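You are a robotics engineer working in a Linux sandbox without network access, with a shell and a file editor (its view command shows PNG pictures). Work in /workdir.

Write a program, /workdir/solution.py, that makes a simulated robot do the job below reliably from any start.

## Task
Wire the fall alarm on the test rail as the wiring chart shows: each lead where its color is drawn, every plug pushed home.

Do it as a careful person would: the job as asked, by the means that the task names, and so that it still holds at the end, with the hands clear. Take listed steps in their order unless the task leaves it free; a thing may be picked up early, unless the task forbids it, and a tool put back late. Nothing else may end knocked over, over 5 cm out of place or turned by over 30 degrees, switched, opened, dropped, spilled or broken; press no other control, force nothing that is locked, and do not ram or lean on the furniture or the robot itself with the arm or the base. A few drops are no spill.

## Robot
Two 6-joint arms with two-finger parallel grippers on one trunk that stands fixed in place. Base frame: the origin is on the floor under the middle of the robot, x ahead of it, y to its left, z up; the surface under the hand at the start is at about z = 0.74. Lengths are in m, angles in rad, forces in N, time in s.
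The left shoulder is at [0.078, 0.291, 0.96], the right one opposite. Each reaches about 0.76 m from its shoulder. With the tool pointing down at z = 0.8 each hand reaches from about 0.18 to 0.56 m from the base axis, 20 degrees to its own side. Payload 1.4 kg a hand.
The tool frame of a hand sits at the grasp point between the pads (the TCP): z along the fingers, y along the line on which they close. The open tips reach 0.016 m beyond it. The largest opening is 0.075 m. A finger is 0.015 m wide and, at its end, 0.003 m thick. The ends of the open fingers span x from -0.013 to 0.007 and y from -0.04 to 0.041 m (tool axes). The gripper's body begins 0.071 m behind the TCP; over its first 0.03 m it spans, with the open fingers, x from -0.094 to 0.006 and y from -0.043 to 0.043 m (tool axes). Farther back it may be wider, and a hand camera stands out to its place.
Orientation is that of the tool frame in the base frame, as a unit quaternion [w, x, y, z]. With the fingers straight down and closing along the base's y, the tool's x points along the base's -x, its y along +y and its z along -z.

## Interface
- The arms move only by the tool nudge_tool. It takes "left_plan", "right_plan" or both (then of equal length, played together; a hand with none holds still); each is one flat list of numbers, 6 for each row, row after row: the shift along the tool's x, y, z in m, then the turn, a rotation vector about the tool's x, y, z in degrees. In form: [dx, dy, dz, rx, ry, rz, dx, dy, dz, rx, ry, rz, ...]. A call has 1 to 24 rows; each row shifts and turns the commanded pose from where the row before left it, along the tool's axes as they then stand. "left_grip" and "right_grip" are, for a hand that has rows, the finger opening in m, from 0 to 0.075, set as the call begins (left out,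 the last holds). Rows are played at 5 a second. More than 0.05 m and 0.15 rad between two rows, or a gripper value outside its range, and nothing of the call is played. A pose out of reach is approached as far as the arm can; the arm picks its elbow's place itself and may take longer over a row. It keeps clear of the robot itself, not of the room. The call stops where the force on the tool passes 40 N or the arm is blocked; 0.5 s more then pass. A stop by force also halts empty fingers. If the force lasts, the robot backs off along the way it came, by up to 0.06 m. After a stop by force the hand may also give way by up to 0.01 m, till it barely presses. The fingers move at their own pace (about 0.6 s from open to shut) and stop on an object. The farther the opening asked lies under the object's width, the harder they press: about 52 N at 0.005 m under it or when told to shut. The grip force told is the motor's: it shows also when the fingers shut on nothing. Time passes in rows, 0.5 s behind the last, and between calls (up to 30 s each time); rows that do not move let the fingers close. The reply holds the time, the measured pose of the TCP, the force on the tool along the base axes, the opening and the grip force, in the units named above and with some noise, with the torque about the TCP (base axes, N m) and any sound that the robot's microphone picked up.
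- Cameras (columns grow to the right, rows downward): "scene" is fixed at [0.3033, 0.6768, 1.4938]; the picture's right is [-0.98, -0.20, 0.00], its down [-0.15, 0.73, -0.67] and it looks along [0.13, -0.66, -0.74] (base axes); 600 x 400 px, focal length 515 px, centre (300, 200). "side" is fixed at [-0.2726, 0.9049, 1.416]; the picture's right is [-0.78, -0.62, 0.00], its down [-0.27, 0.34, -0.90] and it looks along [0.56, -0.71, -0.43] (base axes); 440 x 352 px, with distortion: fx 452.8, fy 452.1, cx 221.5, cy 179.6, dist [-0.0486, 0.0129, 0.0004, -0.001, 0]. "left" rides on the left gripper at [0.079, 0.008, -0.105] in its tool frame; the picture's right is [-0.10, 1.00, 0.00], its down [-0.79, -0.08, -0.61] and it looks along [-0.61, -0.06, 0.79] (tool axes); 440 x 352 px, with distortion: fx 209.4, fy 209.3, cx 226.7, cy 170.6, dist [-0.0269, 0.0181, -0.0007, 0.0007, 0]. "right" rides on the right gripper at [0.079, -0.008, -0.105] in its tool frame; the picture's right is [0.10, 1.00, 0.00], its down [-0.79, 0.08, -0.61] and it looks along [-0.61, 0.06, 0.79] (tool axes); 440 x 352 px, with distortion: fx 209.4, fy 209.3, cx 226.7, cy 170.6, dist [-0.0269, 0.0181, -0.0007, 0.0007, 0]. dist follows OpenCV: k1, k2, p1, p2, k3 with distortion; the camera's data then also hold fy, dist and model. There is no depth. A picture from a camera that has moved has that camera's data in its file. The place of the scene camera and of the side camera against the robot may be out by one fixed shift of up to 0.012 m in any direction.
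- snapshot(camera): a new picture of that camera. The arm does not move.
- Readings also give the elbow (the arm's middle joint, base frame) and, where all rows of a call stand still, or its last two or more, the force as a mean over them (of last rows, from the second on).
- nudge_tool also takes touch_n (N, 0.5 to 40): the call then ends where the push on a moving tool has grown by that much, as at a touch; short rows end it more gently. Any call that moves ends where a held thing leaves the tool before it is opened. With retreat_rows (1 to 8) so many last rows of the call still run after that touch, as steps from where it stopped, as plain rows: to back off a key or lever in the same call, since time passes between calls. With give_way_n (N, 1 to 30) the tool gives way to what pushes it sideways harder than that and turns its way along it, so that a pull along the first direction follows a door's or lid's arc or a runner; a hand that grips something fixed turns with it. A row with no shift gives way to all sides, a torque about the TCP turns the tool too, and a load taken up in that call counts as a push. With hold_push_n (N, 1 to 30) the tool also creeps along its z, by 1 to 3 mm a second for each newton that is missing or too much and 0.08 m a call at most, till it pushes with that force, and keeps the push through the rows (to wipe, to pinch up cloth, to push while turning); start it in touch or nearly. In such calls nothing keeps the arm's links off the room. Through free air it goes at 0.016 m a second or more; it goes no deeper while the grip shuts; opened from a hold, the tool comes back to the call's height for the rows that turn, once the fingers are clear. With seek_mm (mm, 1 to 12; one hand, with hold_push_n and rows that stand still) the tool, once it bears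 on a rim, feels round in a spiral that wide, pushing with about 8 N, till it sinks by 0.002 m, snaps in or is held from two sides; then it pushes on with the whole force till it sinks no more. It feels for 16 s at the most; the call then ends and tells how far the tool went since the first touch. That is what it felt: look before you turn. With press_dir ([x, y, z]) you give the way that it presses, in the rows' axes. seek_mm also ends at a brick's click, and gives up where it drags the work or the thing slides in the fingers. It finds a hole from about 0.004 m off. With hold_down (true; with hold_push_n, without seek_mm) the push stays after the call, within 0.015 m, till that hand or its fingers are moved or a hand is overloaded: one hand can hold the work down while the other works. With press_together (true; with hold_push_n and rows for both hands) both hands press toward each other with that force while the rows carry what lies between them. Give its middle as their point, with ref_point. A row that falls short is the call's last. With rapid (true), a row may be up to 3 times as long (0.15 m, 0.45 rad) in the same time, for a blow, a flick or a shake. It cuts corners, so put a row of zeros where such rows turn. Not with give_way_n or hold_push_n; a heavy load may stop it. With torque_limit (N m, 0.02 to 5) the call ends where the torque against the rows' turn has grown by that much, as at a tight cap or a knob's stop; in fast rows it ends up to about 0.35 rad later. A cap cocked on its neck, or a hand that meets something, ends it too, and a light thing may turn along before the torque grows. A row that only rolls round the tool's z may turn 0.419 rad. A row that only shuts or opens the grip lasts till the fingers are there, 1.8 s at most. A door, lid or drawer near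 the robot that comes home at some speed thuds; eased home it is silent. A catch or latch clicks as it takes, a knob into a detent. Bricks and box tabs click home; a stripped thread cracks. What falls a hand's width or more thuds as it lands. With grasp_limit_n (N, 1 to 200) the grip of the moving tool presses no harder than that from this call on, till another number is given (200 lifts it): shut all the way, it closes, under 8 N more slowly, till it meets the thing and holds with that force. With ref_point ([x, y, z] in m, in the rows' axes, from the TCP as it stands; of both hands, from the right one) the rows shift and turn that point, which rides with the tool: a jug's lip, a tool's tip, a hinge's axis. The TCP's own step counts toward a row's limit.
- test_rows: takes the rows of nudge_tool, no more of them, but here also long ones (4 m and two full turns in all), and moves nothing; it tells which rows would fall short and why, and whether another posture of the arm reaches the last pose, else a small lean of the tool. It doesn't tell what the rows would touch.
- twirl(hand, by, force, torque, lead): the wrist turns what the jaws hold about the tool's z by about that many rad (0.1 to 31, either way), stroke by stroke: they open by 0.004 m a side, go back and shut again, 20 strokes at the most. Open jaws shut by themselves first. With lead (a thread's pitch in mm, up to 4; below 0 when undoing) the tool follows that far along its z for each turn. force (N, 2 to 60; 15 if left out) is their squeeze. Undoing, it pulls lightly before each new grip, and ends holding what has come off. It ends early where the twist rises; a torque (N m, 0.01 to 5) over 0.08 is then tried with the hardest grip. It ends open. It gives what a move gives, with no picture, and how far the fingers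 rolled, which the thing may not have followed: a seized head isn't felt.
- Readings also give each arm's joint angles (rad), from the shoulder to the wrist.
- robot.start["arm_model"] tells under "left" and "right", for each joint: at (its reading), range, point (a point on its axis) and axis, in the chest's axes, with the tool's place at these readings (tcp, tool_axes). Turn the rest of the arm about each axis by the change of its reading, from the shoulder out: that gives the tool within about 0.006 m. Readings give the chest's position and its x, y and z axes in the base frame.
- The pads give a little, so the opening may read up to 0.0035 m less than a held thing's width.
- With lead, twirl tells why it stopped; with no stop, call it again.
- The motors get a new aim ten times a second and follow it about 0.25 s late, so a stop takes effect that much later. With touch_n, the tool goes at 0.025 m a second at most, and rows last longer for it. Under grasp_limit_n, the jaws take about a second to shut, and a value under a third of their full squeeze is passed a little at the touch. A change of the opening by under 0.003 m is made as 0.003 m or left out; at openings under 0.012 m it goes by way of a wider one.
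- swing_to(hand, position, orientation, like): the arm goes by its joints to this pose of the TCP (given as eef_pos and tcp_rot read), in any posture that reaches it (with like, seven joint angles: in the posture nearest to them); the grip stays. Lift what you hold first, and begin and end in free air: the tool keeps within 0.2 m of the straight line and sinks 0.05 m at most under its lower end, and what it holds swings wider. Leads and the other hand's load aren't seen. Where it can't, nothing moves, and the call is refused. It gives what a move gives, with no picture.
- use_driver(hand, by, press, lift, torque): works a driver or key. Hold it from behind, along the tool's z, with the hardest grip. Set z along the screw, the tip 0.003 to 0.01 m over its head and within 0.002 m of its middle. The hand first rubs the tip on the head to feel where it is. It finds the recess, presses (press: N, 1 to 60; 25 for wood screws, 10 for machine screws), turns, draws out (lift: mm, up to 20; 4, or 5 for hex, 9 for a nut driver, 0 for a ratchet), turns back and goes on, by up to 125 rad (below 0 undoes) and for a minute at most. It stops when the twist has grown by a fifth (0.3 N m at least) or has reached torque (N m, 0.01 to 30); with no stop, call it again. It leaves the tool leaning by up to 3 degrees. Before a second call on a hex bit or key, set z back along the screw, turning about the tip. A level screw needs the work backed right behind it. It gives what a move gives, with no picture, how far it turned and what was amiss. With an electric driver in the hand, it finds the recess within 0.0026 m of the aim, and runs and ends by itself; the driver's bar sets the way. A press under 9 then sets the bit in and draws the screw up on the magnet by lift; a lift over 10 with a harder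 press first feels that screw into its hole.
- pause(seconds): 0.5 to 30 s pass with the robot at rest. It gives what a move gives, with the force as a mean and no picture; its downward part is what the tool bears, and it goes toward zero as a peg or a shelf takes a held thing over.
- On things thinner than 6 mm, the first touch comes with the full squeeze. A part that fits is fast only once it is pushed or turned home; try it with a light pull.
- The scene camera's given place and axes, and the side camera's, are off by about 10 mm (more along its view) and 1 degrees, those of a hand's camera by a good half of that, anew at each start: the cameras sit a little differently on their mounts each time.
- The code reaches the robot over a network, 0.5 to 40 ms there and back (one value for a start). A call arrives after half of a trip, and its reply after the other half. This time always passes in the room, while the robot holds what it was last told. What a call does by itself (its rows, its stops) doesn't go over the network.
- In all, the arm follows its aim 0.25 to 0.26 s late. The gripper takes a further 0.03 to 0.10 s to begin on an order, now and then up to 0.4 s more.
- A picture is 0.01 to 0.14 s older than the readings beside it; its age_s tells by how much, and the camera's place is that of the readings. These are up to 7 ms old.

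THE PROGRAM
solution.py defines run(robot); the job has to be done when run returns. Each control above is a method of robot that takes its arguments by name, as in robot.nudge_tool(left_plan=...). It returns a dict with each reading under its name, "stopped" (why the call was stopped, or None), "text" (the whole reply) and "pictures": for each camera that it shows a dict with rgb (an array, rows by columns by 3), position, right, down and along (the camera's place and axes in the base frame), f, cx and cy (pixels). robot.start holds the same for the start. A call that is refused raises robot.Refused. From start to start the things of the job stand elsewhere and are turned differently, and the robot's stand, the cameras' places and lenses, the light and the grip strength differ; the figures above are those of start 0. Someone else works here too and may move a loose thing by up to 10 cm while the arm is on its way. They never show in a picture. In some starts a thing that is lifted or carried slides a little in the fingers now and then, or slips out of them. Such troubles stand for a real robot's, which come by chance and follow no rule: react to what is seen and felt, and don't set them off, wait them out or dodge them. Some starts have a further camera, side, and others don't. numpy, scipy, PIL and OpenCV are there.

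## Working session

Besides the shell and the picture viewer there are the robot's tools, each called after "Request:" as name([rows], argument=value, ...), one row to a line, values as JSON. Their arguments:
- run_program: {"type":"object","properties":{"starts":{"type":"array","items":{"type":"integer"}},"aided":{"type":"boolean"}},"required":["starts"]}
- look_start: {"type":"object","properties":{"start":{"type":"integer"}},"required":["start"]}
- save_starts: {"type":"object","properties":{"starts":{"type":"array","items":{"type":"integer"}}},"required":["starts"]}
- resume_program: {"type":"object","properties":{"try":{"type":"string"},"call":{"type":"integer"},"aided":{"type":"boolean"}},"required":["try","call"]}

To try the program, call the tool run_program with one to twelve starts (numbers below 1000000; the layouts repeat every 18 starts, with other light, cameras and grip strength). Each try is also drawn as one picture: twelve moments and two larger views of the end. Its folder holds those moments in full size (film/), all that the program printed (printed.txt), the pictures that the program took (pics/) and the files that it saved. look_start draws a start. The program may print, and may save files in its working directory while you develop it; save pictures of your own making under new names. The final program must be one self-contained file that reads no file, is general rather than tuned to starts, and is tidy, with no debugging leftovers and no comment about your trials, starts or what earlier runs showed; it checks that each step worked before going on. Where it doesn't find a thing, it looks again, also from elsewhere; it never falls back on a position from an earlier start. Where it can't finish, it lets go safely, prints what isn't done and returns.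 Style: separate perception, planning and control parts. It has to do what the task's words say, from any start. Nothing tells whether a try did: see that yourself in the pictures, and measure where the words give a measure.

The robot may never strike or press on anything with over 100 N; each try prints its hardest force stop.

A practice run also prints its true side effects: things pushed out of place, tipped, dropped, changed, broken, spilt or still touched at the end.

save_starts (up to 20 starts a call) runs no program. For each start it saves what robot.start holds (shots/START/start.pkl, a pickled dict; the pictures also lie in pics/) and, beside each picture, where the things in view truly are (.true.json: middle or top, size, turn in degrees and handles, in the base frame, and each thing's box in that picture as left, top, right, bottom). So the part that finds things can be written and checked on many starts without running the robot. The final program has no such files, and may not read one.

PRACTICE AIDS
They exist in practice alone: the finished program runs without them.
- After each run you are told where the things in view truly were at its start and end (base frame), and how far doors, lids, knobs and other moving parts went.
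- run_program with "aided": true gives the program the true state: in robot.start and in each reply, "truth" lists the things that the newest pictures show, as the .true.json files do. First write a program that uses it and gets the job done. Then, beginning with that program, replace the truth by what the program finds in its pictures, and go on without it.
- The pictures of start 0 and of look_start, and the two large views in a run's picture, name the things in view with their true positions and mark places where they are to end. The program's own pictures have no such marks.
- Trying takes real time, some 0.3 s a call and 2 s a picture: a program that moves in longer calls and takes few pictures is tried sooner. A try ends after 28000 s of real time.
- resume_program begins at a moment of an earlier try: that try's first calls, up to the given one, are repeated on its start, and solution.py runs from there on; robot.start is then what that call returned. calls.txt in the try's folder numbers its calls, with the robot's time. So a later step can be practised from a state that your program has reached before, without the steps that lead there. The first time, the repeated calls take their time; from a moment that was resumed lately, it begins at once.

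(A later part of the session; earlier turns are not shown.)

View /workdir/v/m.png

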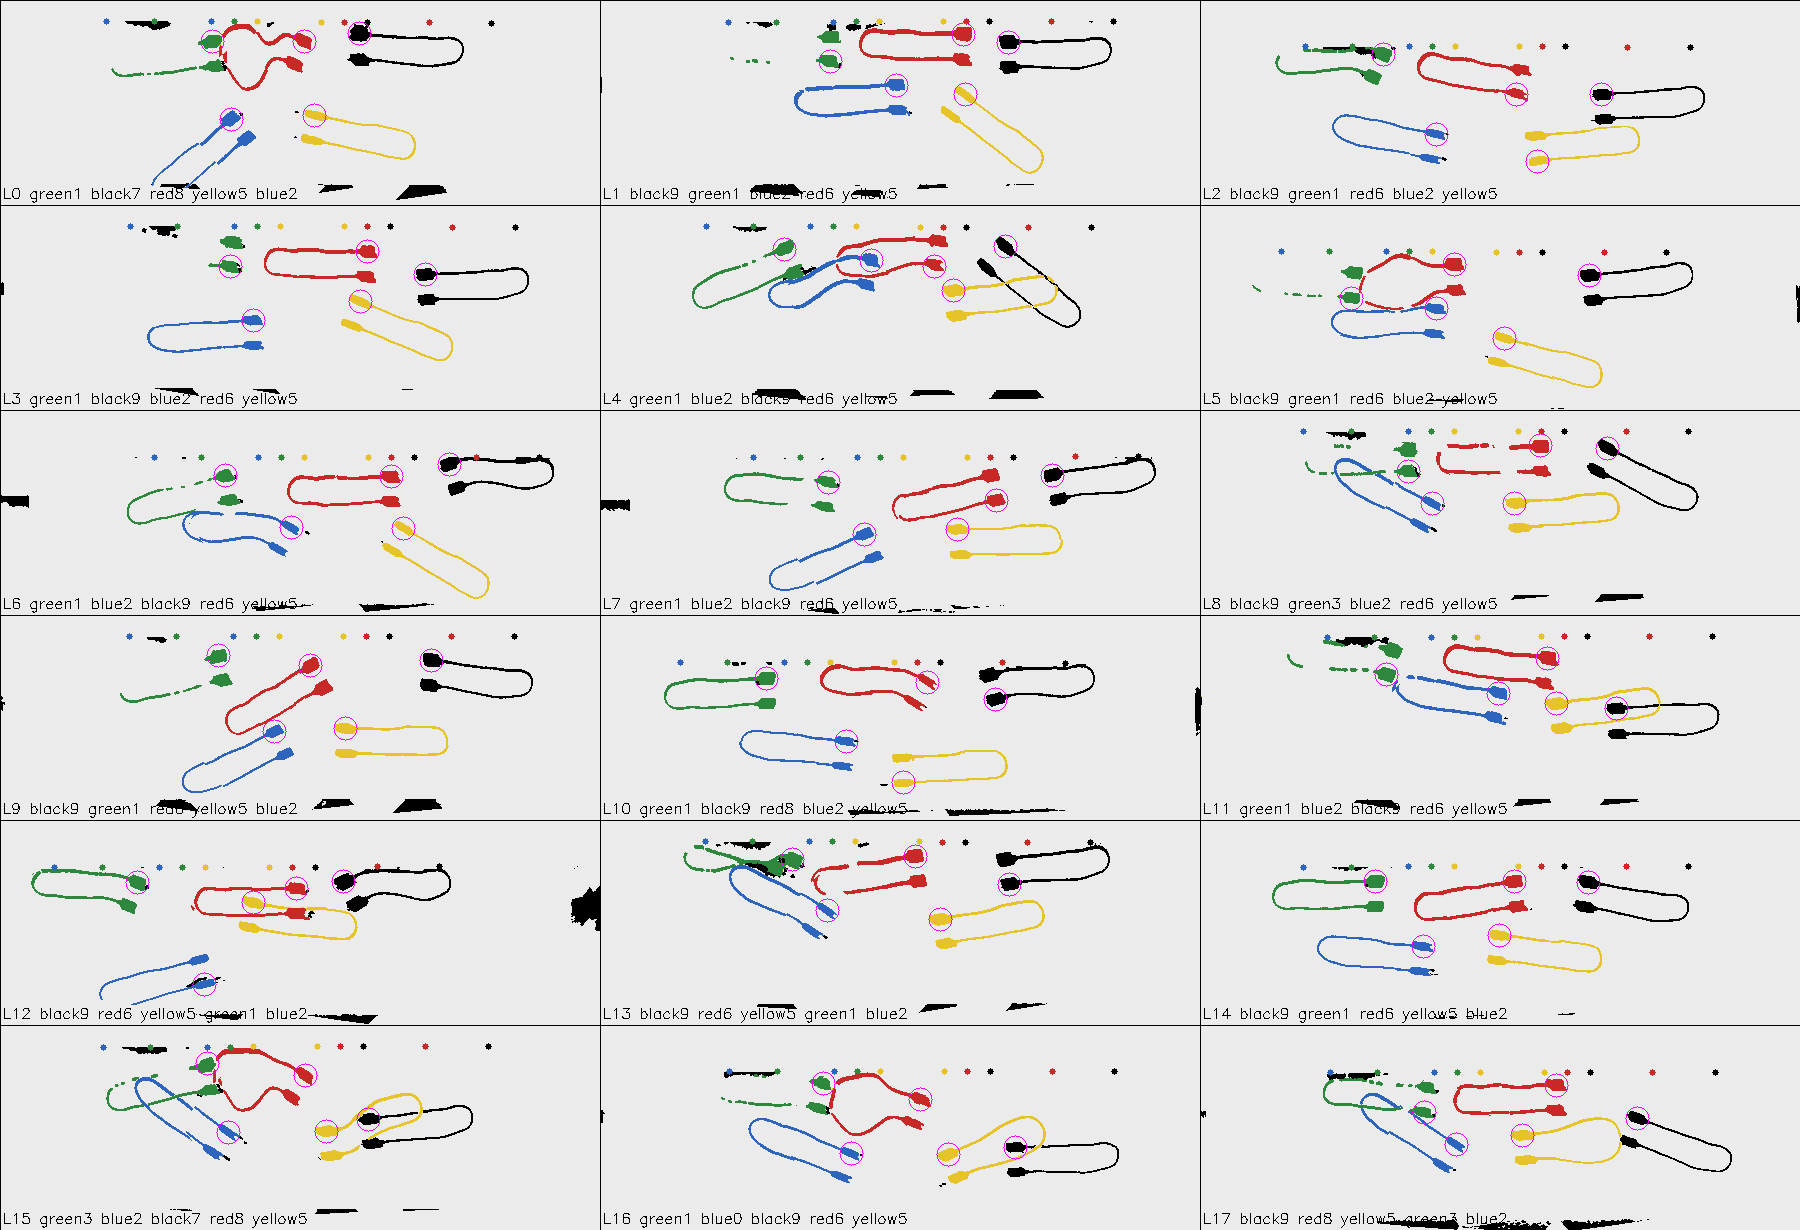

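```bash
cd /workdir && wc -l src/*.py && cat src/p5_planning.py
```

```text
   278 src/p1_geometry.py
   541 src/p2_perception.py
   302 src/p3_chart.py
   402 src/p5_planning.py
   135 src/p6_control.py
   638 src/p7_job.py
  2296 total


# ======================================================================================
# Planning
# ======================================================================================

PICK_OPENING = 0.027
LOOSE_OPENING = 0.018   # the fingers slide on a plug, but do not let it swing round
WORK_TILT = 40          # the fingers point forward by this much, so that the palm passes over the units
GRIP_BACK = 0.002       # the fingertips close this far behind the body's middle, to stay clear of the units
FLATTEST_TILT = 44      # any more, and the camera would touch the table
HOVER = 0.045           # height above a grasp from which the hand looks and comes down
CARRY_Z = 0.818         # a plug carried this high passes over the seated ones
RUN_IN = 0.018          # the straight way to a socket is short, so that the plug sweeps no lead along
LEAD_REACH = 0.28       # how far from its mate a plug may be put down
LEAD_SAG = 0.13         # how far a wired lead hangs out from the rail
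TUG_LENGTH = 0.08
LEANS = (0, 6, -6, 12, -12, 17, -17, 22, -22, 28, -28)


def hand_pose(position, yaw=0.0, tilt=0.0, lean=0.0):
    """Tool pose with the fingers down, tilted toward the heading and leaning about it (degrees)."""
    return shift(*position) @ spin(z=yaw) @ spin(x=lean) @ spin(y=-tilt) @ spin(y=180)


def hand_points(opening):
    """Points on the outside of the fingers, the palm and the camera (tool frame)."""
    zs = np.linspace(-0.07, FINGER[0, 0], 18)
    near, far, thick = (np.interp(zs, FINGER[::-1, 0], xs[::-1]) for xs in (FINGER[:, 1], FINGER_BACK, FINGER[:, 3]))
    fingers = [np.c_[near + share * (far - near), side * (opening / 2 + thick), zs]
               for side in (1, -1) for share in np.linspace(0, 1, 5)]
    palm = [[x, side * y, z] for x, y in PALM for side in (1, -1) for z in (-0.071, -0.09, -0.12, -0.16)]
    camera = [corners([0.059, -y, -0.128], [0.099, y, -0.088]) for y in (0.011, 0.031)]
    return np.vstack(fingers + palm + camera)


def plug_points(colour):
    half = np.array([BODY_LENGTH, BODY_WIDTH, BODY_WIDTH]) / 2
    return np.vstack([corners(-half, half), [half[0] + PIN_LENGTH[colour], 0, 0]])


def hand_over(frame):
    """The hand on whose side a place lies."""
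    return HANDS[int(frame[1, 3] < 0)]


def is_flipped(held):
    """Whether the fingers point at the tail of the plug in them, and not at its pin."""
    return held[0, 0] > 0


def levelled(held):
    """A plug's pose in the fingers once it is set on the table, which rights one that has tipped too far."""
    tilt = np.degrees(np.arctan(-held[2, 0] / held[0, 0]))
    return shift(*held[:3, 3]) @ spin(y=min(FLATTEST_TILT - tilt, 0)) @ pose(held[:3, :3])


def box_distance(points, low, high):
    """Least distance of points from a box; below zero where some are inside."""
    beyond = np.maximum(np.subtract(low, points), np.subtract(points, high))
    return (np.linalg.norm(np.maximum(beyond, 0), axis=-1) + np.minimum(beyond.max(-1), 0)).min()


@dataclass(frozen=True)
class Grip:
    """A way to take a lying plug by its sides."""
    hand: str
    tilt: float = WORK_TILT
    lean: float = 0.0
    flip: float = 0.0       # 180 where the fingers point at the plug's tail
    along: float = 0.0      # how far from the body's middle toward the pin the fingertips close

    @property
    def fit_for_work(self):
        return self.tilt == WORK_TILT and not self.flip and not self.along

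    def tool(self, plug, opening, height=0.0):
        """Tool pose with the fingertips round the plug and just clear of the table, or that much farther back."""
        frame = upright(plug) @ shift(self.along, 0, 0) @ spin(z=self.flip)
        tilt = min(self.tilt, FLATTEST_TILT - np.degrees(np.arcsin(frame[2, 0])))
        frame = frame @ spin(x=self.lean)
        tool = hand_pose([-GRIP_BACK * self.fit_for_work, 0, 0], tilt=tilt) @ shift(*-FINGER_TIP)
        half = np.array([FINGER[0, 1], opening / 2 + FINGER[0, 3], 0])
        lowest = place(frame @ tool, FINGER_TIP + corners(-half, half))[:, 2].min()
        floor = TABLE_Z + np.clip(frame[2, 3] - LYING_Z, -0.002, np.inf if self.fit_for_work else 0.001)
        floor += 0.0025 * max(1 - abs(self.lean) / 20, 0.2)
        return frame @ shift(0, 0, height + (floor - lowest) / frame[2, 2]) @ tool

    def sweep(self, plug):
        """Points that the hand passes through as it comes down on the plug."""
        return np.vstack([place(self.tool(plug, PICK_OPENING, height), hand_points(PICK_OPENING))
                          for height in np.linspace(0, HOVER, 4)])

    def window(self, plug):
        """Points between the fingers, above the plug; a lead that runs there would be caught in the hand."""
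        points = itertools.product((0, -0.012), (-0.005, 0.005), np.arange(-0.05, 0.01, 0.005))
        return place(self.tool(plug, PICK_OPENING), list(points))


class Planner:
    """Chooses plugs, grips, resting places and routes."""

    UNIT_DEPTH = 0.07
    DOME = ([0.005, -0.305, 0], [0.055, -0.255, 0.09])
    STAND = ([-0.3, -0.45, 0.0], [0.17, 0.45, 0.92])

    def __init__(self, calibration, bench):
        self.calibration, self.bench = calibration, bench
        self.dice = np.random.default_rng(0)

    def clearance(self, points):
        """Least distance of points from the units, the seated plugs and the robot's stand."""
        boxes = [([0, middle - width / 2, -0.05], [self.UNIT_DEPTH, middle + width / 2, top])
                 for middle, width, top in UNITS] + [self.DOME]
        boxes += [([-BODY_LENGTH - TAIL_LENGTH, SOCKET_Y[index] - 0.008, -0.008], [0, SOCKET_Y[index] + 0.008, 0.008])
                  for index in self.bench.seated]
        low, high = np.array(boxes).transpose(1, 0, 2)[:, :, None]
        return min(box_distance(place(inverse(self.calibration.rail()), points), low, high),
                   box_distance(points, *self.STAND))

    def lead_clearance(self, points):
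        """Least distance of points from the stiff stretch of lead behind each seated plug."""
        local = place(inverse(self.calibration.rail()), points)
        return min((box_distance(local, [-0.068, y - 0.006, -0.015], [-0.04, y + 0.006, 0.003])
                    for y in SOCKET_Y[list(self.bench.seated)]), default=np.inf)

    def reach(self, hand, tool, margin=0.06):
        """Joint angles for a tool pose well inside the arm's range, or None."""
        joints, reached = self.calibration.joints_for(hand, tool, self.calibration.chains[hand].zero, margin)
        return joints if reached and joints[2] > 0.55 + 5 * margin else None

    # ---- which plug, which hand ----

    def next_job(self, wiring, setbacks):
        """The plug and socket to join next.

        A lead that is begun is finished; leads on top or near the rail come before others. No plug or lead should
        hang in the way of those still to be taken.
        """
        to_rail = inverse(self.calibration.rail())
        sockets = [socket for socket in range(len(wiring)) if socket not in self.bench.seated]
        hands = {socket: self.plugging_hands(socket) for socket in sockets}
        spaces = {plug: place(to_rail, self.space_needed(plug)) for plug in self.bench.lying}
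        buried = {colour: 0.9 * self.bench.lies_under(colour) for colour in PIN_LENGTH}
        log("   under", [colour for colour in buried if buried[colour]])  #DBG

        def cost(job):
            plug, socket = job
            total = 2 * doubt(plug) + 0.6 * len(setbacks(plug))
            if self.direct_grip(plug.pose, hands[socket]):
                bar = [-0.075, SOCKET_Y[socket] - 0.008, -0.04], [0, SOCKET_Y[socket] + 0.008, 0.008]
                total += sum(np.clip(2 - box_distance(space, *bar) / 0.008, 0, 2)
                             for other, space in spaces.items() if other.colour != plug.colour)
            else:
                total += 0.7
            if self.bench.loose(plug.colour) == 2:
                other, = (other for other in sockets if other != socket and wiring[other] == plug.colour)
                total += buried[plug.colour] + self.cost_of_beginning(plug, socket, hands[other])
                total += 0.7 * self.overhang(plug.colour, [socket, other])
            return total

        return min(((plug, socket) for plug in self.bench.lying for socket in sockets if wiring[socket] == plug.colour),
                   key=cost, default=None)

    def cost_of_beginning(self, plug, socket, later_hands):
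        """How ill it suits to begin a lead with this plug and socket; its mate is then left to the later hands.

        The plug nearer to the rail goes first, unless its mate lies close to the stand. It goes to the socket on the
        side where the lead lies, so that the mate is left in the open, unless no hand could then take the mate.
        """
        pair = sorted((other for other in self.bench.lying if other.colour == plug.colour), key=lambda p: p.pose[0, 3])
        first = pair[0] if pair[0].pose[0, 3] < self.STAND[1][0] + 0.09 else pair[-1]
        mate = min((other for other in pair if other is not plug), key=doubt, default=plug)
        awkward = all(self.reach(hand, Grip(hand).tool(mate.pose, PICK_OPENING)) is None for hand in later_hands)
        return (0.3 - 8 * place(inverse(self.calibration.rail()), pair[-1].pose[:3, 3])[0] + 0.4 * (plug is not first)
                + 2 * distance(plug.pose @ shift(-0.1, 0, 0), self.bench.socket(socket)) + 0.6 * awkward)

    def overhang(self, colour, sockets):
        """How many plugs of other colours lie where a lead between these sockets will hang."""
        low, high = sorted(SOCKET_Y[sockets])
        bodies = (place(inverse(self.calibration.rail()) @ plug.pose, plug_parts()[0])
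                  for plug in self.bench.lying if plug.colour != colour)
        return sum(np.clip(1 - box_distance(body, [-LEAD_SAG, low, -1], [0, high, 1]) / 0.03, 0, 1) for body in bodies)

    def off_middle(self, frame):
        """How far a place lies from the line midway between the rail and the stand."""
        return abs(frame[0, 3] - (self.calibration.rail()[0, 3] + self.STAND[1][0]) / 2)

    def space_needed(self, plug):
        """Points of a lying plug and of the hand that will take it."""
        grip = self.direct_grip(plug.pose, HANDS) or Grip(HANDS[0], tilt=20)
        return np.vstack([place(plug.pose, plug_points(plug.colour)), grip.sweep(plug.pose)])

    def plugging_hands(self, socket):
        """The hands that can push a plug into this socket, the nearer one first."""
        hands = HANDS if self.bench.socket(socket)[1, 3] > 0 else HANDS[::-1]
        tool = self.bench.home(socket) @ hand_pose([-0.009, 0, 0.011], tilt=WORK_TILT)
        return [hands[0]] + [hand for hand in hands[1:] if self.reach(hand, tool) is not None]

    def can_push(self, hand, held, socket):
        """Whether a hand holds a plug well, and such that it has the room and the reach to push it home."""
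        tool = self.bench.home(socket) @ inverse(held.pose)
        along, _, up = place(inverse(held.pose), FINGER_TIP)
        points = place(tool, hand_points(BODY_WIDTH))
        return (held.misfit < 0.7 and not is_flipped(held.pose) and 27 < np.degrees(np.arcsin(held.pose[2, 0])) < 52
                and along > -0.009 and abs(up) < 0.0058 and self.reach(hand, tool, 0.025) is not None
                and self.clearance(points) > 0.001 and points[:, 2].min() > TABLE_Z + 0.005)

    def grip_room(self, grip, plug, margin=0.06):
        """How much room the hand has as it takes the plug this way; far below zero where it is out of reach."""
        points, window = grip.sweep(plug), grip.window(plug)
        room = self.clearance(np.vstack([points, window]))
        tools = (grip.tool(plug, PICK_OPENING, height) for height in (0, HOVER))
        if (room > -0.01 and self.lead_clearance(window) > 0
                and all(self.reach(grip.hand, tool, margin) is not None for tool in tools)):
            return min(room, max(self.lead_clearance(points), 0) + 0.0025)
        return -1.0

    def direct_grip(self, plug, hands, leans=LEANS[:9]):
        """The least leaning grip in which one of these hands can take a plug and push it in at once, or None."""
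        grips = (Grip(hand, lean=lean) for lean in leans for hand in hands)
        return next((grip for grip in grips if self.grip_room(grip, plug) > 0.003), None)

    def choose_grip(self, plug, hands, setbacks):
        """The best grip on a plug, if possible a direct one. After setbacks, other grips get their turn."""
        places = {0.0: 0, -0.012: 5, BODY_LENGTH / 2 + PIN_LENGTH[plug.colour] / 2 + 0.003: 5}

        def trouble(grip):
            detour = 7 + grip.flip / 60 + (grip.tilt / 20 if grip.along else abs(grip.tilt - 20) / 80)
            if grip.hand in hands and not grip.flip and grip.along <= 0:
                detour = 0 if grip.fit_for_work else detour - 4
            return (grip.lean / 8) ** 2 / 2 + places[grip.along] + detour

        grips = [Grip(*choice) for choice in itertools.product(
            dict.fromkeys([*hands, *HANDS]), (WORK_TILT, 20, 0), LEANS, (0, 180), places)]
        costs = {grip: trouble(grip) + 3 * max(len(setbacks) - 2, 0) * self.dice.random() for grip in grips}
        best, least = None, np.inf
        for grip in sorted(grips, key=costs.get):
            if costs[grip] >= least:
                break
            room = self.grip_room(grip, plug.pose)
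            total = costs[grip] + (max(0.005 - room, 0) / 0.0015) ** 2
            if room > 0 and total < least:
                best, least = grip, total
        return best

    def leaning_grips(self, grip, plug):
        """Like grips for a plug that stands on an edge, with the hand leaning to either side."""
        roll = (np.degrees(np.arctan2(plug[2, 1], plug[2, 2])) + 45) % 90 - 45
        first = np.copysign(19, -roll if grip.flip else roll)
        grips = [replace(grip, lean=lean) for lean in (first, -first) if abs(lean - grip.lean) > 8]
        return [other for other in grips if self.grip_room(other, plug, margin=0) > 0.001]

    def lookout_over(self, hand, frame):
        """A tool pose from which the camera looks steeply down on a place."""
        for tilt in (3, 15, 30, 45):
            tool = hand_pose(frame[:3, 3], yaw=0, tilt=tilt) @ shift(0, 0, -0.14)
            tool[0, 3] = max(tool[0, 3], self.STAND[1][0] + 0.07)
            tool[2, 3] = max(tool[2, 3], TABLE_Z + 0.145)
            if self.reach(hand, tool) is not None:
                break
        return tool

    def way_out(self, hand, held, tool):
        """Where to take the tool so that leads slide off the plug in it: back, with the pin pointing down."""
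        start = tool @ held.pose
        ways = itertools.product((0.07, 0.045, 0.02), (40, 20, 0))
        for back, dip in sorted(ways, key=lambda way: -way[0] - way[1] / 900):
            rise = 0.005 + (BODY_LENGTH / 2 + PIN_LENGTH[held.colour]) * np.sin(np.radians(dip))
            tools = [shift(0, 0, share * rise) @ start @ shift(-share * back, 0, 0) @ spin(y=share * dip)
                     @ inverse(held.pose) for share in (1 / 3, 2 / 3, 1)]
            points = np.vstack([place(tool, hand_points(BODY_WIDTH)) for tool in tools])
            if (self.clearance(points) > 0.004 and points[:, 2].min() > TABLE_Z
                    and all(self.reach(hand, tool, 0) is not None for tool in tools)):
                log("   way out", back, dip)  #DBG
                return tools[-1]
        return tool

    # ---- shifting a plug on the table ----

    def unrest(self, colour, rest, origin, tried):
        """How bad a place is for a plug that comes from the origin: crowded, on leads, far from its mate, or tried."""
        mates = [self.bench.home(index) for index, own in self.bench.seated.items() if own == colour]
        others = [other for other in self.bench.lying if distance(other.pose, origin) > 0.015]
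        mates = mates or [other.pose for other in others if other.colour == colour]
        spine = patch(-0.035, 0.045, 0)[::10]
        gaps = [np.linalg.norm(place(rest, spine)[:, None] - place(other.pose, spine), axis=2).min()
                for other in others if distance(other.pose, rest) < 0.13]
        return (sum(3 * max(1 - gap / 0.045, 0) for gap in gaps)
                + sum(40 * max(distance(rest, mate) - LEAD_REACH, 0) for mate in mates)
                + sum(0.8 * max(1 - distance(rest, frame) / 0.05, 0) for frame in tried)
                + 6 * self.bench.clutter(place(rest, patch(-0.03, 0.045, 0.016)), but=colour))

    def resting_places(self, hand, held, origin, tried):
        """The places where a hand can set its plug down, the best first: near to its origin, and in the open."""
        def cost(rest):
            return (10 * distance(rest, origin) + abs(wrap(heading(rest) - heading(origin))) / 90
                    + abs(heading(rest)) / 200 + self.unrest(held.colour, rest, origin, tried))

        rail = self.calibration.rail()
        ys = place(inverse(rail), origin[:3, 3])[1] + np.arange(-0.2, 0.201, 0.025)
        rests = [shift(*place(rail, [x, y, 0])[:2], LYING_Z) @ spin(z=angle) for y in ys
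                 for x in (-0.05, -0.07, -0.09, -0.115, -0.14, -0.17, -0.2) for angle in range(-180, 180, 15)]
        for rest in sorted(rests, key=cost)[:800]:
            tool = rest @ inverse(levelled(held.pose))
            if (self.clearance(place(tool, hand_points(PICK_OPENING))) > 0.008
                    and all(self.reach(hand, shift(0, 0, height) @ tool) is not None for height in (0, HOVER))):
                yield rest

    def place_to_regrip(self, hand, held, origin, tried):
        """Where a hand can set its plug down and tilt over into the work grip, or None."""
        return next((rest for rest in self.resting_places(hand, held, origin, tried)
                     if all(self.grip_room(Grip(hand), rest @ spin(z=swing)) > 0.006 for swing in (-6, 6))), None)

    def place_to_leave(self, hand, held, origin, takers, tried):
        """Where a hand can leave its plug, so that a taker gets a direct grip on it once the lead has sprung back."""
        def sprung(rest, swing):
            return rest @ step(0.35 * difference(rest, laid_flat(origin))) @ spin(z=swing)

        second_best = None
        for rest in self.resting_places(hand, held, origin, tried):
            if all(self.direct_grip(frame, takers, LEANS[:3]) for frame in (sprung(rest, -12), sprung(rest, 12), rest)):
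                return rest
            if second_best is None and distance(rest, origin) > 0.04:
                second_best = rest
        return laid_flat(origin) if second_best is None else second_best

    def hiding_place(self, colour):
        """Where a plug that cannot be made out most likely lies: where its lead looks thick, or nears an edge."""
        lead = self.bench.leads[colour] > 0.5
        thickness = cv2.distanceTransform(lead.astype(np.uint8), cv2.DIST_L2, 5)[lead] * TABLE_CELL
        known = [plug.pose for plug in self.bench.lying if plug.colour == colour]
        known += [self.bench.home(index) for index, own in self.bench.seated.items() if own == colour]
        places = [(100 * min(thick, 0.008) + 3 * self.off_middle(shift(*cell)) + 0.3 * self.dice.random(), shift(*cell))
                  for cell, thick in zip(TABLE_GRID[lead], thickness)
                  if all(distance(shift(*cell), frame) > 0.06 for frame in known)]
        return max(places, key=lambda entry: entry[0], default=(0, None))[1]

    def plan_tug(self, colour, plug, trail, tried):
        """How to draw a plug into the open by its lead: a grip, the stretch to take, and where to bring that.

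        The lead is taken on the trail behind the plug, where it lies alone. None where it cannot be reached.
        """
        def awkwardness(stretch):
            return (40 * min(distance(stretch, frame) for frame in trail) + 5 * distance(stretch, plug)
                    + 10 * self.bench.clutter(place(stretch, patch(-0.012, 0.012, 0.02))) + 0.2 * self.dice.random())

        def badness(way):
            along = way[:3, 3] @ (stretch - plug)[:3, 3] / (TUG_LENGTH * distance(stretch, plug))
            return 10 * self.off_middle(way @ plug) - along + self.unrest(colour, way @ plug, plug, tried) / 2

        ways = [shift(TUG_LENGTH * np.cos(angle), TUG_LENGTH * np.sin(angle), 0) for angle in np.arange(18) * np.pi / 9]
        hands = HANDS if plug[1, 3] > 0 else HANDS[::-1]
        stretches = [stretch for stretch in self.bench.stretches(colour) if 0.04 < distance(stretch, plug) < 0.2]
        for stretch in sorted(stretches, key=awkwardness):
            grips = [Grip(hand, tilt, flip=flip) for tilt in (0, 20) for hand in hands for flip in (0, 180)]
            grips = [grip for grip in grips if self.grip_room(grip, stretch) > 0.003]
            for way, grip in itertools.product(sorted(ways, key=badness)[:4], grips):
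                half = shift(*way[:3, 3] / 2)
                if all(self.grip_room(grip, part @ stretch) > 0.003 for part in (half, way)):
                    return grip, stretch, way @ stretch
        return None

    # ---- routes ----

    def straight(self, hand, start, end):
        """Joint path on which the TCP runs straight between two postures."""
        first, last = (self.calibration.tool(hand, joints) for joints in (start, end))
        count = int(np.ceil(max(distance(first, last) / 0.04, np.abs(end - start).max() / 0.2, 1)))
        path = []
        for share in np.arange(1, count) / count:
            joints = start + (end - start) * share
            tool = self.calibration.tool(hand, joints)
            tool[:3, 3] = first[:3, 3] + (last[:3, 3] - first[:3, 3]) * share
            on_line, reached = self.calibration.joints_for(hand, tool, joints)
            path.append(on_line if reached else joints)
        return path + [end]

    def route(self, hand, start, goal, points):
        """Joint path to a tool pose that keeps these points of the hand clear of the rail and the table."""
        def solve(tool):
            return self.calibration.joints_for(hand, tool, self.calibration.chains[hand].zero)[0]

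        def room(postures):
            swept = np.vstack([place(self.calibration.tool(hand, joints), points) for joints in postures])
            return min(self.clearance(swept), swept[:, 2].min() - TABLE_Z - 0.035)

        ends, end = [self.calibration.tool(hand, start), goal], solve(goal)
        wanted = min(0.018, room([start, end]) - 0.002)
        best = None
        for back, rise in ((0, None), (0, 0.0), (0.03, 0.0), (0, 0.04), (0.05, 0.04), (0.02, 0.09), (0.02, 0.15)):
            top = max(tool[2, 3] for tool in ends) + (rise or 0)
            vias = [] if rise is None else [solve(shift(-back, 0, top - tool[2, 3]) @ tool) for tool in ends]
            stops = [start, *vias, end]
            path = [joints for pair in zip(stops, stops[1:]) for joints in self.straight(hand, *pair)]
            found = room([between for a, b in zip([start] + path, path) for between in ((a + b) / 2, b)])
            if best is None or found > best[0]:
                best = found, path
            if found >= wanted:
                break
        return best[1]
```

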